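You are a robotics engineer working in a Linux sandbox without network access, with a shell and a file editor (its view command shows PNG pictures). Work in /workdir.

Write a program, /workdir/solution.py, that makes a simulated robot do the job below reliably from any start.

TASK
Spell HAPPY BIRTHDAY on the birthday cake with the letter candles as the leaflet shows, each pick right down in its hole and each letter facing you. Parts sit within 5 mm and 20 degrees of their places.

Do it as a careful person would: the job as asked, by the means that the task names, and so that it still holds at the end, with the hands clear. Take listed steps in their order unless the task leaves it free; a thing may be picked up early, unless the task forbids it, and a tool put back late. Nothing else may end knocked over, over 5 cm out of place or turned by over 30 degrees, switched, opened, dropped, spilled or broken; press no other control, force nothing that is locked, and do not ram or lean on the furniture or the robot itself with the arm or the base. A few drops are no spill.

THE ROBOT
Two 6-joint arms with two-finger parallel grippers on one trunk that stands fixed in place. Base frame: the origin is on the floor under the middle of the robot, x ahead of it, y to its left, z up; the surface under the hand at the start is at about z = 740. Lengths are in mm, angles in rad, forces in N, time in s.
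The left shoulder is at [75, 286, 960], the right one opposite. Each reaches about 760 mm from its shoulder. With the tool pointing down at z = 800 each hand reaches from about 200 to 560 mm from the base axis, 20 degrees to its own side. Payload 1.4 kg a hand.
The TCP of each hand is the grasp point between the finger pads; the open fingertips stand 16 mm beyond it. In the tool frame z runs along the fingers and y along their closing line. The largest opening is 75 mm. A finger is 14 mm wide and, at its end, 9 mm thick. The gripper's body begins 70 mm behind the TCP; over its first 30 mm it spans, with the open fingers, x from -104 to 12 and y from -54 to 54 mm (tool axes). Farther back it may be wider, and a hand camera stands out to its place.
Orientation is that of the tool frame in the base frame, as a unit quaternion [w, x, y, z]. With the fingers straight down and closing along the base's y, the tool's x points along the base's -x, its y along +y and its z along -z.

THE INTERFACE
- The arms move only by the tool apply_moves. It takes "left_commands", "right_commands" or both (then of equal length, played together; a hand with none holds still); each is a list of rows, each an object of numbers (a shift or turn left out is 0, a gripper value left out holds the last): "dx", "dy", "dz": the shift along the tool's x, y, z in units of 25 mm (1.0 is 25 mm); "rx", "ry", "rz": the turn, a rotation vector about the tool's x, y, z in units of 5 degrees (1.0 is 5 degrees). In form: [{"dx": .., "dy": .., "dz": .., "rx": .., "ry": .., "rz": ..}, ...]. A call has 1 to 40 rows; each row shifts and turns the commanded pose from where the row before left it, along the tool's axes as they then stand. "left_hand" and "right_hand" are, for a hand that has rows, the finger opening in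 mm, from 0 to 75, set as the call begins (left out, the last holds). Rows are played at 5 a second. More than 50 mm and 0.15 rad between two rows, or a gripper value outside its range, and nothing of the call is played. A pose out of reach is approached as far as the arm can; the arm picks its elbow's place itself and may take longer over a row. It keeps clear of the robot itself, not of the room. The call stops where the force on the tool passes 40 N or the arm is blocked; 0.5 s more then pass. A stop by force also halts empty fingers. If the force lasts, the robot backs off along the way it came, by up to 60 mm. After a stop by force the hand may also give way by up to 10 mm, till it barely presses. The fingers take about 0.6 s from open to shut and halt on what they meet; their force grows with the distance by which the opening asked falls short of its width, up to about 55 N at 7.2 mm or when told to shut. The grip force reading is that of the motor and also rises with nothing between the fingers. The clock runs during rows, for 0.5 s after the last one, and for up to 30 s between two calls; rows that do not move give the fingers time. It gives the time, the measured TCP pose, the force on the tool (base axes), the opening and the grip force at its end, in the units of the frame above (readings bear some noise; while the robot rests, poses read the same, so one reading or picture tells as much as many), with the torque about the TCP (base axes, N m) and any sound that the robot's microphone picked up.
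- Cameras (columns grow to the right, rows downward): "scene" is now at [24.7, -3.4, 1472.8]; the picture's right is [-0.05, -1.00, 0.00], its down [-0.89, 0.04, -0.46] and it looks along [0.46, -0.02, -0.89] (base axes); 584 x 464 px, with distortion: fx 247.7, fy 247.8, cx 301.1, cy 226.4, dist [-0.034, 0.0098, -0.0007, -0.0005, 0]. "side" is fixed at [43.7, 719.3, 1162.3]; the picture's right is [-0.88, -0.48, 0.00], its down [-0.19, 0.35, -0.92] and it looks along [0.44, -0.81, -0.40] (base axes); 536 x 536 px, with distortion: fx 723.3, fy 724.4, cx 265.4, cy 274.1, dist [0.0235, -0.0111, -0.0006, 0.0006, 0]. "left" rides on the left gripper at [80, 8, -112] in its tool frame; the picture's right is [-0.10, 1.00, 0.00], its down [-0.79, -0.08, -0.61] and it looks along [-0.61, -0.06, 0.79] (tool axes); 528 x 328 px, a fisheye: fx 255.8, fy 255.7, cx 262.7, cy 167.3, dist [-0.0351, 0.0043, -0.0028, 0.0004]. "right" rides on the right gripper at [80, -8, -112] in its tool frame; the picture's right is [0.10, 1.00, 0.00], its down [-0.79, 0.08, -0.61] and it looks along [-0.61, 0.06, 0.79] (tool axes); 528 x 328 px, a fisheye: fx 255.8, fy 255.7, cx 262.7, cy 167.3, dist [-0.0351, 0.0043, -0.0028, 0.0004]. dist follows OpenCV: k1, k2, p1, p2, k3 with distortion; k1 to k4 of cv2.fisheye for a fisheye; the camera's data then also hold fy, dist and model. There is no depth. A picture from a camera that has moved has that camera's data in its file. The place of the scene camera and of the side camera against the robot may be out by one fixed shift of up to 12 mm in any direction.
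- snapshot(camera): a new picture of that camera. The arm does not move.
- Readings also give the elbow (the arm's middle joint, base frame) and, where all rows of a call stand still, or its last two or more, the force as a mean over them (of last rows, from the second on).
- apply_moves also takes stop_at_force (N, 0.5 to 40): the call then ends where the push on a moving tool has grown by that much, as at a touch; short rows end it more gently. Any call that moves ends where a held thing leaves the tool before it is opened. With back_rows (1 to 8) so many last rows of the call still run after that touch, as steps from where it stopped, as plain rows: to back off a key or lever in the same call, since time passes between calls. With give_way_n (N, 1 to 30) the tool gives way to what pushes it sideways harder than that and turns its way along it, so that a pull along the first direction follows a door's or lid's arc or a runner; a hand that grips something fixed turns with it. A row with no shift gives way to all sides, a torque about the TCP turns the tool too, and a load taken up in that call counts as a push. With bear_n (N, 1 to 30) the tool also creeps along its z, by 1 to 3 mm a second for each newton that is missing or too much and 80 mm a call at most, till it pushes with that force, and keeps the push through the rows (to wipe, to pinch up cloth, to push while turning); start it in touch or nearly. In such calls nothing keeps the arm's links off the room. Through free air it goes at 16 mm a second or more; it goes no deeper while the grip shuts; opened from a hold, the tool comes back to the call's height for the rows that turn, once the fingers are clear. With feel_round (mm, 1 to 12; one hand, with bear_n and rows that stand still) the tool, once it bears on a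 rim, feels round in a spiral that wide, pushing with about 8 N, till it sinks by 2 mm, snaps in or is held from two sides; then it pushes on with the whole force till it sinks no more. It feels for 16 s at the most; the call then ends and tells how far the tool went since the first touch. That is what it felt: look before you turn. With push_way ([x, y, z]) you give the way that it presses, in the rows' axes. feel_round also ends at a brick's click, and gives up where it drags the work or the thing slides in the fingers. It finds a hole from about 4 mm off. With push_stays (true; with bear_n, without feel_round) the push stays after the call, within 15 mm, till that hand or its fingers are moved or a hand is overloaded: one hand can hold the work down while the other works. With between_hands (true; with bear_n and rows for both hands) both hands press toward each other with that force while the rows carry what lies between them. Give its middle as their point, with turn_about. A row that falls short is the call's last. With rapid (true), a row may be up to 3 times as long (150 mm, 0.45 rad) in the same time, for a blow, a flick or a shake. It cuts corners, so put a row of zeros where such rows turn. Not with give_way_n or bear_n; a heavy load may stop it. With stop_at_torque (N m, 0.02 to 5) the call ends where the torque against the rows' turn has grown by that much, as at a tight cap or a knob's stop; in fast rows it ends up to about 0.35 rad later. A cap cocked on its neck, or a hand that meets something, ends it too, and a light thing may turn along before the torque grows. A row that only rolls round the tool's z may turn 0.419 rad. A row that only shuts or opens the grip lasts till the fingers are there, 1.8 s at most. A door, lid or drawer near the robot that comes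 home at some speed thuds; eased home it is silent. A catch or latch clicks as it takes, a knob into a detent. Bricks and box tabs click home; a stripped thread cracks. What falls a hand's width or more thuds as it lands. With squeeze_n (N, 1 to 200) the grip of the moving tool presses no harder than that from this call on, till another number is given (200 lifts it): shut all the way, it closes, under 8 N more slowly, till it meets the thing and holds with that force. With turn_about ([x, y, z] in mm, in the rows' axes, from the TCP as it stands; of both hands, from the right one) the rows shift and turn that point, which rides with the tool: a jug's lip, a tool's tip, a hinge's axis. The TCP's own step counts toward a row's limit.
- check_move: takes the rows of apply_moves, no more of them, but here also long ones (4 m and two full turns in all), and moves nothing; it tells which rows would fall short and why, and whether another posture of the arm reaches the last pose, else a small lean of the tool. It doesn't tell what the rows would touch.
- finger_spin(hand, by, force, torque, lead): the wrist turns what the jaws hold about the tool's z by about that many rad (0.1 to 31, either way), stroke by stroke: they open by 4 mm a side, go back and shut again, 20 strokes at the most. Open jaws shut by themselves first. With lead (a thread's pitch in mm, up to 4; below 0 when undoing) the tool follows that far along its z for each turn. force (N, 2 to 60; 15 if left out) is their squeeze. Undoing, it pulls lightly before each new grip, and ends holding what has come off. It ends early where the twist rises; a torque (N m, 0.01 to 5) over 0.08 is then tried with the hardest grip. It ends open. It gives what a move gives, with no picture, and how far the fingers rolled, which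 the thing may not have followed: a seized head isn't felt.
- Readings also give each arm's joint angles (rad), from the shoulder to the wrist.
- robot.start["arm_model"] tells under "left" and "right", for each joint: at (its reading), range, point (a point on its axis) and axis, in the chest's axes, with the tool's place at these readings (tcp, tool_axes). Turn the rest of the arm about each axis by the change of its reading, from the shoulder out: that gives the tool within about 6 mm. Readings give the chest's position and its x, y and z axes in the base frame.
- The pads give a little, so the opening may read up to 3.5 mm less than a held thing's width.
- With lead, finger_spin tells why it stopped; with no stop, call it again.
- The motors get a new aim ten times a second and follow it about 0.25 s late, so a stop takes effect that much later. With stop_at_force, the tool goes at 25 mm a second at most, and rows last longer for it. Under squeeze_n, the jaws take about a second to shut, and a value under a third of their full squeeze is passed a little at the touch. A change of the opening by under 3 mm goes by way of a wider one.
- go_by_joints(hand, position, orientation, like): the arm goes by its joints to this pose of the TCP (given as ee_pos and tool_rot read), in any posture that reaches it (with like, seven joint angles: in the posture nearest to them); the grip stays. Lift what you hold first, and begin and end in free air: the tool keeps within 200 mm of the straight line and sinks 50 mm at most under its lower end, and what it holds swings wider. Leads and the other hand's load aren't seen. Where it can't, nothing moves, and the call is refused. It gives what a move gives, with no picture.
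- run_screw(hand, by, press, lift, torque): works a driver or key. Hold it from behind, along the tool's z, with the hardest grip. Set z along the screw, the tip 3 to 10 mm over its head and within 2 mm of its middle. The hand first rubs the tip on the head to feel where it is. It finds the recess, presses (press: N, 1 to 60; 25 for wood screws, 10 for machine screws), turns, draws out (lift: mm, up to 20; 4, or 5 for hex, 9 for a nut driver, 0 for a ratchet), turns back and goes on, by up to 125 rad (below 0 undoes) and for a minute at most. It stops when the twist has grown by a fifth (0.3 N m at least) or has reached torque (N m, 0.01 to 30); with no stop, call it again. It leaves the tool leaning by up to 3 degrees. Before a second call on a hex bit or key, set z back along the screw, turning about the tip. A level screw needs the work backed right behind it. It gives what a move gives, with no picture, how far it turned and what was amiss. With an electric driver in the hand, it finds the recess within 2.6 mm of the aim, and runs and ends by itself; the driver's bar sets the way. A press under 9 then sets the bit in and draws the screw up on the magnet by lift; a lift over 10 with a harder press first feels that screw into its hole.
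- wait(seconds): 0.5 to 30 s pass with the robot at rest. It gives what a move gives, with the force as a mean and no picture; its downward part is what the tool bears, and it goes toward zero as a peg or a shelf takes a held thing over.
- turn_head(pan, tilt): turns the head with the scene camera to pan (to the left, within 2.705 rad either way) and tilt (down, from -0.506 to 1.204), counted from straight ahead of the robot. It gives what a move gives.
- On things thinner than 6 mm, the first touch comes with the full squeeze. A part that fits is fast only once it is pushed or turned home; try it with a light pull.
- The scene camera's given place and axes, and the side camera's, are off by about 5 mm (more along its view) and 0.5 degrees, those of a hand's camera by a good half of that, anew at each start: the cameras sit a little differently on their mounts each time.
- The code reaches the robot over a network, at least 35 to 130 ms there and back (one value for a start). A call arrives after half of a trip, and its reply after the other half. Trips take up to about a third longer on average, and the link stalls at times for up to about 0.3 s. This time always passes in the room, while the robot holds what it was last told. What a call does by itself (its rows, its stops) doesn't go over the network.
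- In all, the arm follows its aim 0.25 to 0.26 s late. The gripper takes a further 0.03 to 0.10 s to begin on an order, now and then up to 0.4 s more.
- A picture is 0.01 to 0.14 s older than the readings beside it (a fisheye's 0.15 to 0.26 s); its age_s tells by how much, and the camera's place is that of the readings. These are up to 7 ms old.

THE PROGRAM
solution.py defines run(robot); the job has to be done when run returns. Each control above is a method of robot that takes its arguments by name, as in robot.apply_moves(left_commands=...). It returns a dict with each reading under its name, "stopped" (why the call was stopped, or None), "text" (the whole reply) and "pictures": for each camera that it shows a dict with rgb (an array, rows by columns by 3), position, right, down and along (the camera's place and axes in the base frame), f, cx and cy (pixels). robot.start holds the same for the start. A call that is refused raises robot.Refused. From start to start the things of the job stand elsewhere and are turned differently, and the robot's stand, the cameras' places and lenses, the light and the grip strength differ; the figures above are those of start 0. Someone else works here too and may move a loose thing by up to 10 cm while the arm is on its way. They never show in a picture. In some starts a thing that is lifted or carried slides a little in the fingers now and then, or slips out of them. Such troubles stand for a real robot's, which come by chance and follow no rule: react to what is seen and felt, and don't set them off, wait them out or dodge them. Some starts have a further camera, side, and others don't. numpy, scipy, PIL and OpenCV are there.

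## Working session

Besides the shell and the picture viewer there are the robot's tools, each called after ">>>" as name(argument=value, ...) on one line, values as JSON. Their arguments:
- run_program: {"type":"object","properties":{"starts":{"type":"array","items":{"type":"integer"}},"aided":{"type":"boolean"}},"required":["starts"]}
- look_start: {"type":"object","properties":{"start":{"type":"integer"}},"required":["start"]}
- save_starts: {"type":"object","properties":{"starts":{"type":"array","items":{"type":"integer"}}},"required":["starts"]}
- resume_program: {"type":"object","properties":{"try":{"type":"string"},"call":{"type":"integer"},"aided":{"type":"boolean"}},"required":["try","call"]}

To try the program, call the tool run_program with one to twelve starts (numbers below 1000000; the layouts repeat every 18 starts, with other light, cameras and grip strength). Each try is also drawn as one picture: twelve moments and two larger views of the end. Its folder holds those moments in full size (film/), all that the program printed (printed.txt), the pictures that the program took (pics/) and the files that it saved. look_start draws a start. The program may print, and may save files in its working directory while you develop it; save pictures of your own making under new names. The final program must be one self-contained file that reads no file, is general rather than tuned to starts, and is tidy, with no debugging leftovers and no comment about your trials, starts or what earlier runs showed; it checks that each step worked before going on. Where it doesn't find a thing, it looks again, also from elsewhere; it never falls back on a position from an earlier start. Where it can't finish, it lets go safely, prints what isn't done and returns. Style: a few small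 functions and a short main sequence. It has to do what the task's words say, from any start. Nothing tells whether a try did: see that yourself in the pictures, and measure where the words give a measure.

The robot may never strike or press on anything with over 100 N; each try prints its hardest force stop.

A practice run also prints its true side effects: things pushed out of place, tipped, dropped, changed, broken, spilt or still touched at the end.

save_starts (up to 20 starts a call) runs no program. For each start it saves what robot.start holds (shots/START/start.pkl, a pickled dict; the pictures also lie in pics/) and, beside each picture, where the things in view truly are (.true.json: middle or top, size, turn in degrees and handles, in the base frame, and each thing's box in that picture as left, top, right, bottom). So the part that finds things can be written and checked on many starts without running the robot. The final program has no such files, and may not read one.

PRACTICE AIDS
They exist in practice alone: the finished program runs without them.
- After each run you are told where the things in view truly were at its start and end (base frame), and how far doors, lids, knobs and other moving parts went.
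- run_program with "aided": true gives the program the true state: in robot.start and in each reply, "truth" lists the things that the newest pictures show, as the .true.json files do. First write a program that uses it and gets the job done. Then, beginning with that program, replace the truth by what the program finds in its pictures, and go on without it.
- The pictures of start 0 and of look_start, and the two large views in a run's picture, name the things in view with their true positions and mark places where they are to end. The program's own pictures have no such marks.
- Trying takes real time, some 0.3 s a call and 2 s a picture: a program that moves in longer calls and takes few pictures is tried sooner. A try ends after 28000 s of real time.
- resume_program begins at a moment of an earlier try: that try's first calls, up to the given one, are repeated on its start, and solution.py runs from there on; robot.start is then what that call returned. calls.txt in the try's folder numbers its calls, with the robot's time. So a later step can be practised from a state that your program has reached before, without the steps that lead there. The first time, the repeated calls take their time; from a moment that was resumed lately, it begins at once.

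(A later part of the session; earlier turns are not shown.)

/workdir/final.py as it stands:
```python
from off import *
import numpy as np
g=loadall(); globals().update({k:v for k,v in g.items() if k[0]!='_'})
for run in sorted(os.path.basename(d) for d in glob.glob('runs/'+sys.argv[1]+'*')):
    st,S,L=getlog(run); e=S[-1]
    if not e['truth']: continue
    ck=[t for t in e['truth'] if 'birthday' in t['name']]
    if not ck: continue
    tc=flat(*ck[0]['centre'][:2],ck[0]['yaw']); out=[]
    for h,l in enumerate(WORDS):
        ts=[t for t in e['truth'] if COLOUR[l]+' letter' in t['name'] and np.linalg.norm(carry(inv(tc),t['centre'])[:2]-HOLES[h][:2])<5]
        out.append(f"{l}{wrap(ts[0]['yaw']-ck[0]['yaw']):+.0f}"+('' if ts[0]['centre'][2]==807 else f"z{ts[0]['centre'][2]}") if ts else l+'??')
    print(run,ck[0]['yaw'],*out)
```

>>> run_program(starts=[222,223,224,225,226,227])

```text
start 222: the program ran to its end; ended at 912 s after 723 calls; force stops 0; side effects: none; picture: runs/029_start222/film.png
truly, at the start (base frame, mm): birthday cake middle [321.0, 20.0, 785.0], turned 164.0 degrees; red letter candle middle [284.0, -211.0, 779.0], turned -108.0 degrees; yellow letter candle middle [228.0, 222.0, 779.0], turned -66.0 degrees; blue letter candle middle [271.0, 299.0, 779.0], turned -66.0 degrees; blue letter candle middle [359.0, -207.0, 779.0], turned -108.0 degrees; green letter candle middle [207.0, 270.0, 779.0], turned -66.0 degrees; orange letter candle middle [293.0, 252.0, 779.0], turned -66.0 degrees; purple letter candle middle [251.0, -308.0, 779.0], turned -108.0 degrees; teal letter candle middle [186.0, 317.0, 779.0], turned -66.0 degrees; pink letter candle middle [326.0, -306.0, 779.0], turned -108.0 degrees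; red letter candle middle [249.0, 346.0, 779.0], turned -66.0 degrees; brown letter candle middle [301.0, -160.0, 779.0], turned -108.0 degrees; yellow letter candle middle [342.0, -256.0, 779.0], turned -108.0 degrees; green letter candle middle [268.0, -259.0, 779.0], turned -108.0 degrees; dark candle block middle [324.0, -251.0, 755.0], turned -108.0 degrees; pale candle block middle [253.0, 290.0, 755.0], turned -66.0 degrees
truly, at the end (base frame, mm): birthday cake middle [417.0, 20.0, 785.0], turned -89.0 degrees; red letter candle middle [387.0, 6.0, 807.0], turned -90.0 degrees; yellow letter candle middle [444.0, 48.0, 807.0], turned -90.0 degrees; blue letter candle middle [444.0, 21.0, 807.0], turned -89.0 degrees; blue letter candle middle [444.0, -6.0, 807.0], turned -90.0 degrees; green letter candle middle [445.0, -32.0, 807.0], turned -89.0 degrees; orange letter candle middle [387.0, 112.0, 807.0], turned -89.0 degrees; purple letter candle middle [386.0, 85.0, 807.0], turned -90.0 degrees; teal letter candle middle [387.0, 61.0, 807.0], turned -89.0 degrees; pink letter candle middle [386.0, 32.0, 807.0], turned -91.0 degrees; red letter candle middle [444.0, 74.0, 807.0], turned -89.0 degrees; brown letter candle middle [387.0, -19.0, 807.0], turned -90.0 degrees; yellow letter candle middle [387.0, -47.0, 807.0], turned -89.0 degrees; green letter candle middle [388.0, -74.0, 807.0], turned -90.0 degrees; pale candle block middle [292.0, 290.0, 755.0], turned -64.0 degrees; dark candle block middle [323.0, -251.0, 755.0], turned -108.0 degrees
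The cake reads HAPPY BIRTHDAY.

start 223: the program ran to its end; ended at 908 s after 645 calls; force stops 0; side effects: none; picture: runs/029_start223/film.png
truly, at the start (base frame, mm): birthday cake middle [389.0, -79.0, 785.0], turned -26.0 degrees; red letter candle middle [458.0, -360.0, 779.0], turned -94.0 degrees; yellow letter candle middle [386.0, 163.0, 779.0], turned -69.0 degrees; blue letter candle middle [434.0, 236.0, 779.0], turned -69.0 degrees; blue letter candle middle [530.0, -338.0, 779.0], turned -94.0 degrees; green letter candle middle [368.0, 211.0, 779.0], turned -69.0 degrees; orange letter candle middle [453.0, 188.0, 779.0], turned -69.0 degrees; purple letter candle middle [450.0, -463.0, 779.0], turned -94.0 degrees; teal letter candle middle [350.0, 260.0, 779.0], turned -69.0 degrees; pink letter candle middle [522.0, -442.0, 779.0], turned -94.0 degrees; red letter candle middle [415.0, 285.0, 779.0], turned -69.0 degrees; brown letter candle middle [462.0, -307.0, 779.0], turned -94.0 degrees; yellow letter candle middle [526.0, -390.0, 779.0], turned -94.0 degrees; green letter candle middle [454.0, -411.0, 779.0], turned -94.0 degrees; pale candle block middle [416.0, 228.0, 755.0], turned -69.0 degrees; dark candle block middle [506.0, -389.0, 755.0], turned -94.0 degrees
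truly, at the end (base frame, mm): birthday cake middle [388.0, -76.0, 785.0], turned -87.0 degrees; red letter candle middle [359.0, -91.0, 807.0], turned -87.0 degrees; yellow letter candle middle [413.0, -47.0, 807.0], turned -87.0 degrees; blue letter candle middle [415.0, -74.0, 807.0], turned -87.0 degrees; blue letter candle middle [416.0, -100.0, 807.0], turned -87.0 degrees; green letter candle middle [418.0, -127.0, 807.0], turned -87.0 degrees; orange letter candle middle [353.0, 16.0, 807.0], turned -87.0 degrees; purple letter candle middle [355.0, -12.0, 807.0], turned -86.0 degrees; teal letter candle middle [356.0, -37.0, 807.0], turned -87.0 degrees; pink letter candle middle [356.0, -64.0, 807.0], turned -88.0 degrees; red letter candle middle [412.0, -22.0, 807.0], turned -87.0 degrees; brown letter candle middle [360.0, -117.0, 807.0], turned -87.0 degrees; yellow letter candle middle [362.0, -144.0, 807.0], turned -87.0 degrees; green letter candle middle [363.0, -171.0, 807.0], turned -87.0 degrees; dark candle block middle [506.0, -389.0, 755.0], turned -94.0 degrees; pale candle block middle [416.0, 229.0, 755.0], turned -69.0 degrees
The cake reads HAPPY BIRTHDAY.

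start 224: the program ran to its end; ended at 1030 s after 685 calls; force stops 0; side effects: none; picture: runs/029_start224/film.png
truly, at the start (base frame, mm): birthday cake middle [452.0, -38.0, 785.0], turned 85.0 degrees; red letter candle middle [465.0, -367.0, 779.0], turned -122.0 degrees; yellow letter candle middle [430.0, 249.0, 779.0], turned -66.0 degrees; blue letter candle middle [474.0, 325.0, 779.0], turned -66.0 degrees; blue letter candle middle [540.0, -381.0, 779.0], turned -122.0 degrees; green letter candle middle [409.0, 297.0, 779.0], turned -66.0 degrees; orange letter candle middle [495.0, 278.0, 779.0], turned -66.0 degrees; purple letter candle middle [411.0, -455.0, 779.0], turned -122.0 degrees; teal letter candle middle [388.0, 344.0, 779.0], turned -66.0 degrees; pink letter candle middle [484.0, -469.0, 779.0], turned -122.0 degrees; red letter candle middle [452.0, 373.0, 779.0], turned -66.0 degrees; brown letter candle middle [494.0, -323.0, 779.0], turned -122.0 degrees; yellow letter candle middle [512.0, -425.0, 779.0], turned -122.0 degrees; green letter candle middle [438.0, -410.0, 779.0], turned -122.0 degrees; pale candle block middle [456.0, 317.0, 755.0], turned -66.0 degrees; dark candle block middle [495.0, -416.0, 755.0], turned -122.0 degrees
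truly, at the end (base frame, mm): birthday cake middle [372.0, 1.0, 785.0], turned -88.0 degrees; red letter candle middle [343.0, -15.0, 807.0], turned -88.0 degrees; yellow letter candle middle [398.0, 29.0, 807.0], turned -88.0 degrees; blue letter candle middle [399.0, 3.0, 807.0], turned -88.0 degrees; blue letter candle middle [401.0, -24.0, 807.0], turned -88.0 degrees; green letter candle middle [402.0, -50.0, 807.0], turned -88.0 degrees; orange letter candle middle [338.0, 93.0, 807.0], turned -88.0 degrees; purple letter candle middle [340.0, 65.0, 807.0], turned -87.0 degrees; teal letter candle middle [340.0, 40.0, 807.0], turned -89.0 degrees; pink letter candle middle [342.0, 12.0, 807.0], turned -87.0 degrees; red letter candle middle [396.0, 55.0, 807.0], turned -89.0 degrees; brown letter candle middle [343.0, -41.0, 807.0], turned -88.0 degrees; yellow letter candle middle [345.0, -68.0, 807.0], turned -88.0 degrees; green letter candle middle [345.0, -93.0, 807.0], turned -88.0 degrees; dark candle block middle [494.0, -415.0, 755.0], turned -122.0 degrees; pale candle block middle [455.0, 316.0, 755.0], turned -66.0 degrees
The cake reads HAPPY BIRTHDAY.

start 225: the program ran to its end; ended at 804 s after 586 calls; force stops 0; side effects: none; picture: runs/029_start225/film.png
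truly, at the start (base frame, mm): birthday cake middle [406.0, 114.0, 785.0], turned -137.0 degrees; red letter candle middle [417.0, -214.0, 779.0], turned -90.0 degrees; yellow letter candle middle [342.0, 369.0, 779.0], turned -89.0 degrees; blue letter candle middle [412.0, 422.0, 779.0], turned -89.0 degrees; blue letter candle middle [488.0, -186.0, 779.0], turned -90.0 degrees; green letter candle middle [342.0, 421.0, 779.0], turned -89.0 degrees; orange letter candle middle [414.0, 370.0, 779.0], turned -89.0 degrees; purple letter candle middle [418.0, -316.0, 779.0], turned -90.0 degrees; teal letter candle middle [341.0, 473.0, 779.0], turned -89.0 degrees; pink letter candle middle [487.0, -290.0, 779.0], turned -90.0 degrees; red letter candle middle [411.0, 474.0, 779.0], turned -89.0 degrees; brown letter candle middle [418.0, -160.0, 779.0], turned -90.0 degrees; yellow letter candle middle [487.0, -238.0, 779.0], turned -90.0 degrees; green letter candle middle [417.0, -264.0, 779.0], turned -90.0 degrees; dark candle block middle [468.0, -239.0, 755.0], turned -90.0 degrees; pale candle block middle [392.0, 421.0, 755.0], turned -89.0 degrees
truly, at the end (base frame, mm): birthday cake middle [400.0, 41.0, 785.0], turned -94.0 degrees; red letter candle middle [370.0, 29.0, 807.0], turned -94.0 degrees; yellow letter candle middle [428.0, 65.0, 807.0], turned -94.0 degrees; blue letter candle middle [427.0, 40.0, 807.0], turned -93.0 degrees; blue letter candle middle [425.0, 14.0, 807.0], turned -95.0 degrees; green letter candle middle [424.0, -14.0, 807.0], turned -94.0 degrees; orange letter candle middle [376.0, 136.0, 807.0], turned -94.0 degrees; purple letter candle middle [373.0, 108.0, 807.0], turned -94.0 degrees; teal letter candle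 middle [373.0, 83.0, 807.0], turned -94.0 degrees; pink letter candle middle [371.0, 55.0, 807.0], turned -93.0 degrees; red letter candle middle [430.0, 93.0, 807.0], turned -94.0 degrees; brown letter candle middle [368.0, 4.0, 807.0], turned -94.0 degrees; yellow letter candle middle [365.0, -24.0, 807.0], turned -94.0 degrees; green letter candle middle [364.0, -51.0, 807.0], turned -94.0 degrees; pale candle block middle [393.0, 421.0, 755.0], turned -89.0 degrees; dark candle block middle [467.0, -239.0, 755.0], turned -90.0 degrees
The cake reads HAPPY BIRTHDAY.

start 226: the program ran to its end; ended at 893 s after 646 calls; force stops 0; side effects: none; picture: runs/029_start226/film.png
truly, at the start (base frame, mm): birthday cake middle [518.0, -34.0, 785.0], turned 159.0 degrees; red letter candle middle [512.0, -336.0, 779.0], turned -86.0 degrees; yellow letter candle middle [479.0, 265.0, 779.0], turned -86.0 degrees; blue letter candle middle [546.0, 322.0, 779.0], turned -86.0 degrees; blue letter candle middle [580.0, -304.0, 779.0], turned -86.0 degrees; green letter candle middle [476.0, 317.0, 779.0], turned -86.0 degrees; orange letter candle middle [550.0, 270.0, 779.0], turned -86.0 degrees; purple letter candle middle [518.0, -439.0, 779.0], turned -86.0 degrees; teal letter candle middle [473.0, 369.0, 779.0], turned -86.0 degrees; pink letter candle middle [587.0, -408.0, 779.0], turned -86.0 degrees; red letter candle middle [542.0, 373.0, 779.0], turned -86.0 degrees; brown letter candle middle [509.0, -283.0, 779.0], turned -86.0 degrees; yellow letter candle middle [583.0, -356.0, 779.0], turned -86.0 degrees; green letter candle middle [515.0, -387.0, 779.0], turned -86.0 degrees; pale candle block middle [526.0, 320.0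, 755.0], turned -86.0 degrees; dark candle block middle [564.0, -358.0, 755.0], turned -86.0 degrees
truly, at the end (base frame, mm): birthday cake middle [403.0, -1.0, 785.0], turned -91.0 degrees; red letter candle middle [373.0, -14.0, 807.0], turned -91.0 degrees; yellow letter candle middle [430.0, 26.0, 807.0], turned -91.0 degrees; blue letter candle middle [430.0, 0.0, 807.0], turned -91.0 degrees; blue letter candle middle [430.0, -27.0, 807.0], turned -91.0 degrees; green letter candle middle [430.0, -53.0, 807.0], turned -86.0 degrees; orange letter candle middle [374.0, 94.0, 807.0], turned -91.0 degrees; purple letter candle middle [375.0, 65.0, 807.0], turned -91.0 degrees; teal letter candle middle [374.0, 41.0, 807.0], turned -91.0 degrees; pink letter candle middle [374.0, 12.0, 807.0], turned -91.0 degrees; red letter candle middle [431.0, 51.0, 807.0], turned -91.0 degrees; brown letter candle middle [372.0, -40.0, 807.0], turned -91.0 degrees; yellow letter candle middle [373.0, -67.0, 807.0], turned -91.0 degrees; green letter candle middle [372.0, -94.0, 807.0], turned -92.0 degrees; dark candle block middle [533.0, -355.0, 755.0], turned -82.0 degrees; pale candle block middle [527.0, 320.0, 755.0], turned -86.0 degrees
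The cake reads HAPPY BIRTHDAY.

start 227: the program ran to its end; ended at 949 s after 635 calls; force stops 0; side effects: none; picture: runs/029_start227/film.png
truly, at the start (base frame, mm): birthday cake middle [504.0, 31.0, 785.0], turned -173.0 degrees; red letter candle middle [527.0, -240.0, 779.0], turned -112.0 degrees; yellow letter candle middle [455.0, 302.0, 779.0], turned -104.0 degrees; blue letter candle middle [536.0, 335.0, 779.0], turned -104.0 degrees; blue letter candle middle [602.0, -242.0, 779.0], turned -112.0 degrees; green letter candle middle [468.0, 352.0, 779.0], turned -104.0 degrees; orange letter candle middle [524.0, 285.0, 779.0], turned -104.0 degrees; purple letter candle middle [487.0, -335.0, 779.0], turned -112.0 degrees; teal letter candle middle [481.0, 403.0, 779.0], turned -104.0 degrees; pink letter candle middle [562.0, -338.0, 779.0], turned -112.0 degrees; red letter candle middle [548.0, 386.0, 779.0], turned -104.0 degrees; brown letter candle middle [548.0, -191.0, 779.0], turned -112.0 degrees; yellow letter candle middle [582.0, -290.0, 779.0], turned -112.0 degrees; green letter candle middle [507.0, -287.0, 779.0], turned -112.0 degrees; pale candle block middle [517.0, 339.0, 755.0], turned -104.0 degrees; dark candle block middle [564.0, -283.0, 755.0], turned -112.0 degrees
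truly, at the end (base frame, mm): birthday cake middle [408.0, -5.0, 785.0], turned -90.0 degrees; red letter candle middle [378.0, -19.0, 807.0], turned -90.0 degrees; yellow letter candle middle [435.0, 23.0, 807.0], turned -89.0 degrees; blue letter candle middle [435.0, -3.0, 807.0], turned -90.0 degrees; blue letter candle middle [436.0, -30.0, 807.0], turned -90.0 degrees; green letter candle middle [436.0, -57.0, 807.0], turned -89.0 degrees; orange letter candle middle [377.0, 89.0, 807.0], turned -90.0 degrees; purple letter candle middle [379.0, 61.0, 807.0], turned -89.0 degrees; teal letter candle middle [378.0, 36.0, 807.0], turned -90.0 degrees; pink letter candle middle [379.0, 8.0, 807.0], turned -89.0 degrees; red letter candle middle [435.0, 49.0, 807.0], turned -90.0 degrees; brown letter candle middle [379.0, -44.0, 807.0], turned -90.0 degrees; yellow letter candle middle [378.0, -71.0, 807.0], turned -90.0 degrees; green letter candle middle [379.0, -98.0, 807.0], turned -90.0 degrees; pale candle block middle [516.0, 340.0, 755.0], turned -104.0 degrees; dark candle block middle [525.0, -285.0, 755.0], turned -113.0 degrees
The cake reads HAPPY BIRTHDAY.
```

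```bash
cd /workdir && python final.py 029 2>&1 | tail; ls runs/029_start222 runs/029_start222/film | head -30
```

```text
Traceback (most recent call last):
  File "/workdir/final.py", line 5, in <module>
    st,S,L=getlog(run); e=S[-1]
           ~~~~~~^^^^^
  File "/workdir/off.py", line 10, in getlog
    st,L=pickle.load(open(f'/workdir/runs/{run}/log.pkl','rb'))
                     ~~~~^^^^^^^^^^^^^^^^^^^^^^^^^^^^^^^^^^^^^
FileNotFoundError: [Errno 2] No such file or directory: '/workdir/runs/029_start222/log.pkl'
runs/029_start222:
calls.txt
film
film.png
pics
printed.txt
solution.py

runs/029_start222/film:
00_0s.png
01_43s.png
02_74s.png
03_121s.png
04_160s.png
05_212s.png
06_298s.png
07_419s.png
08_517s.png
09_645s.png
10_753s.png
11_912s.png
```

View /workdir/runs/029_start222/film.png

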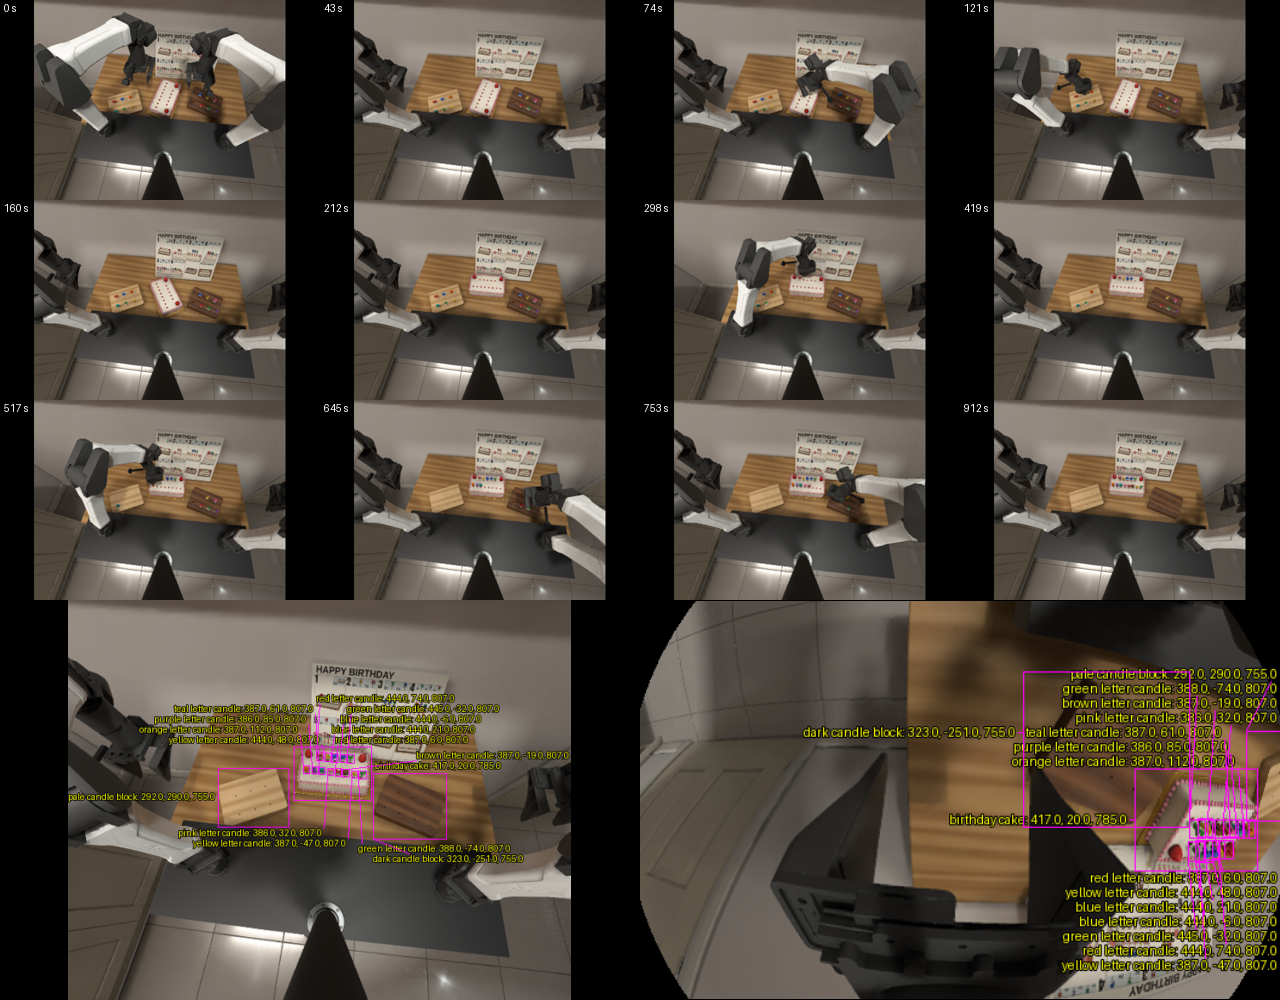

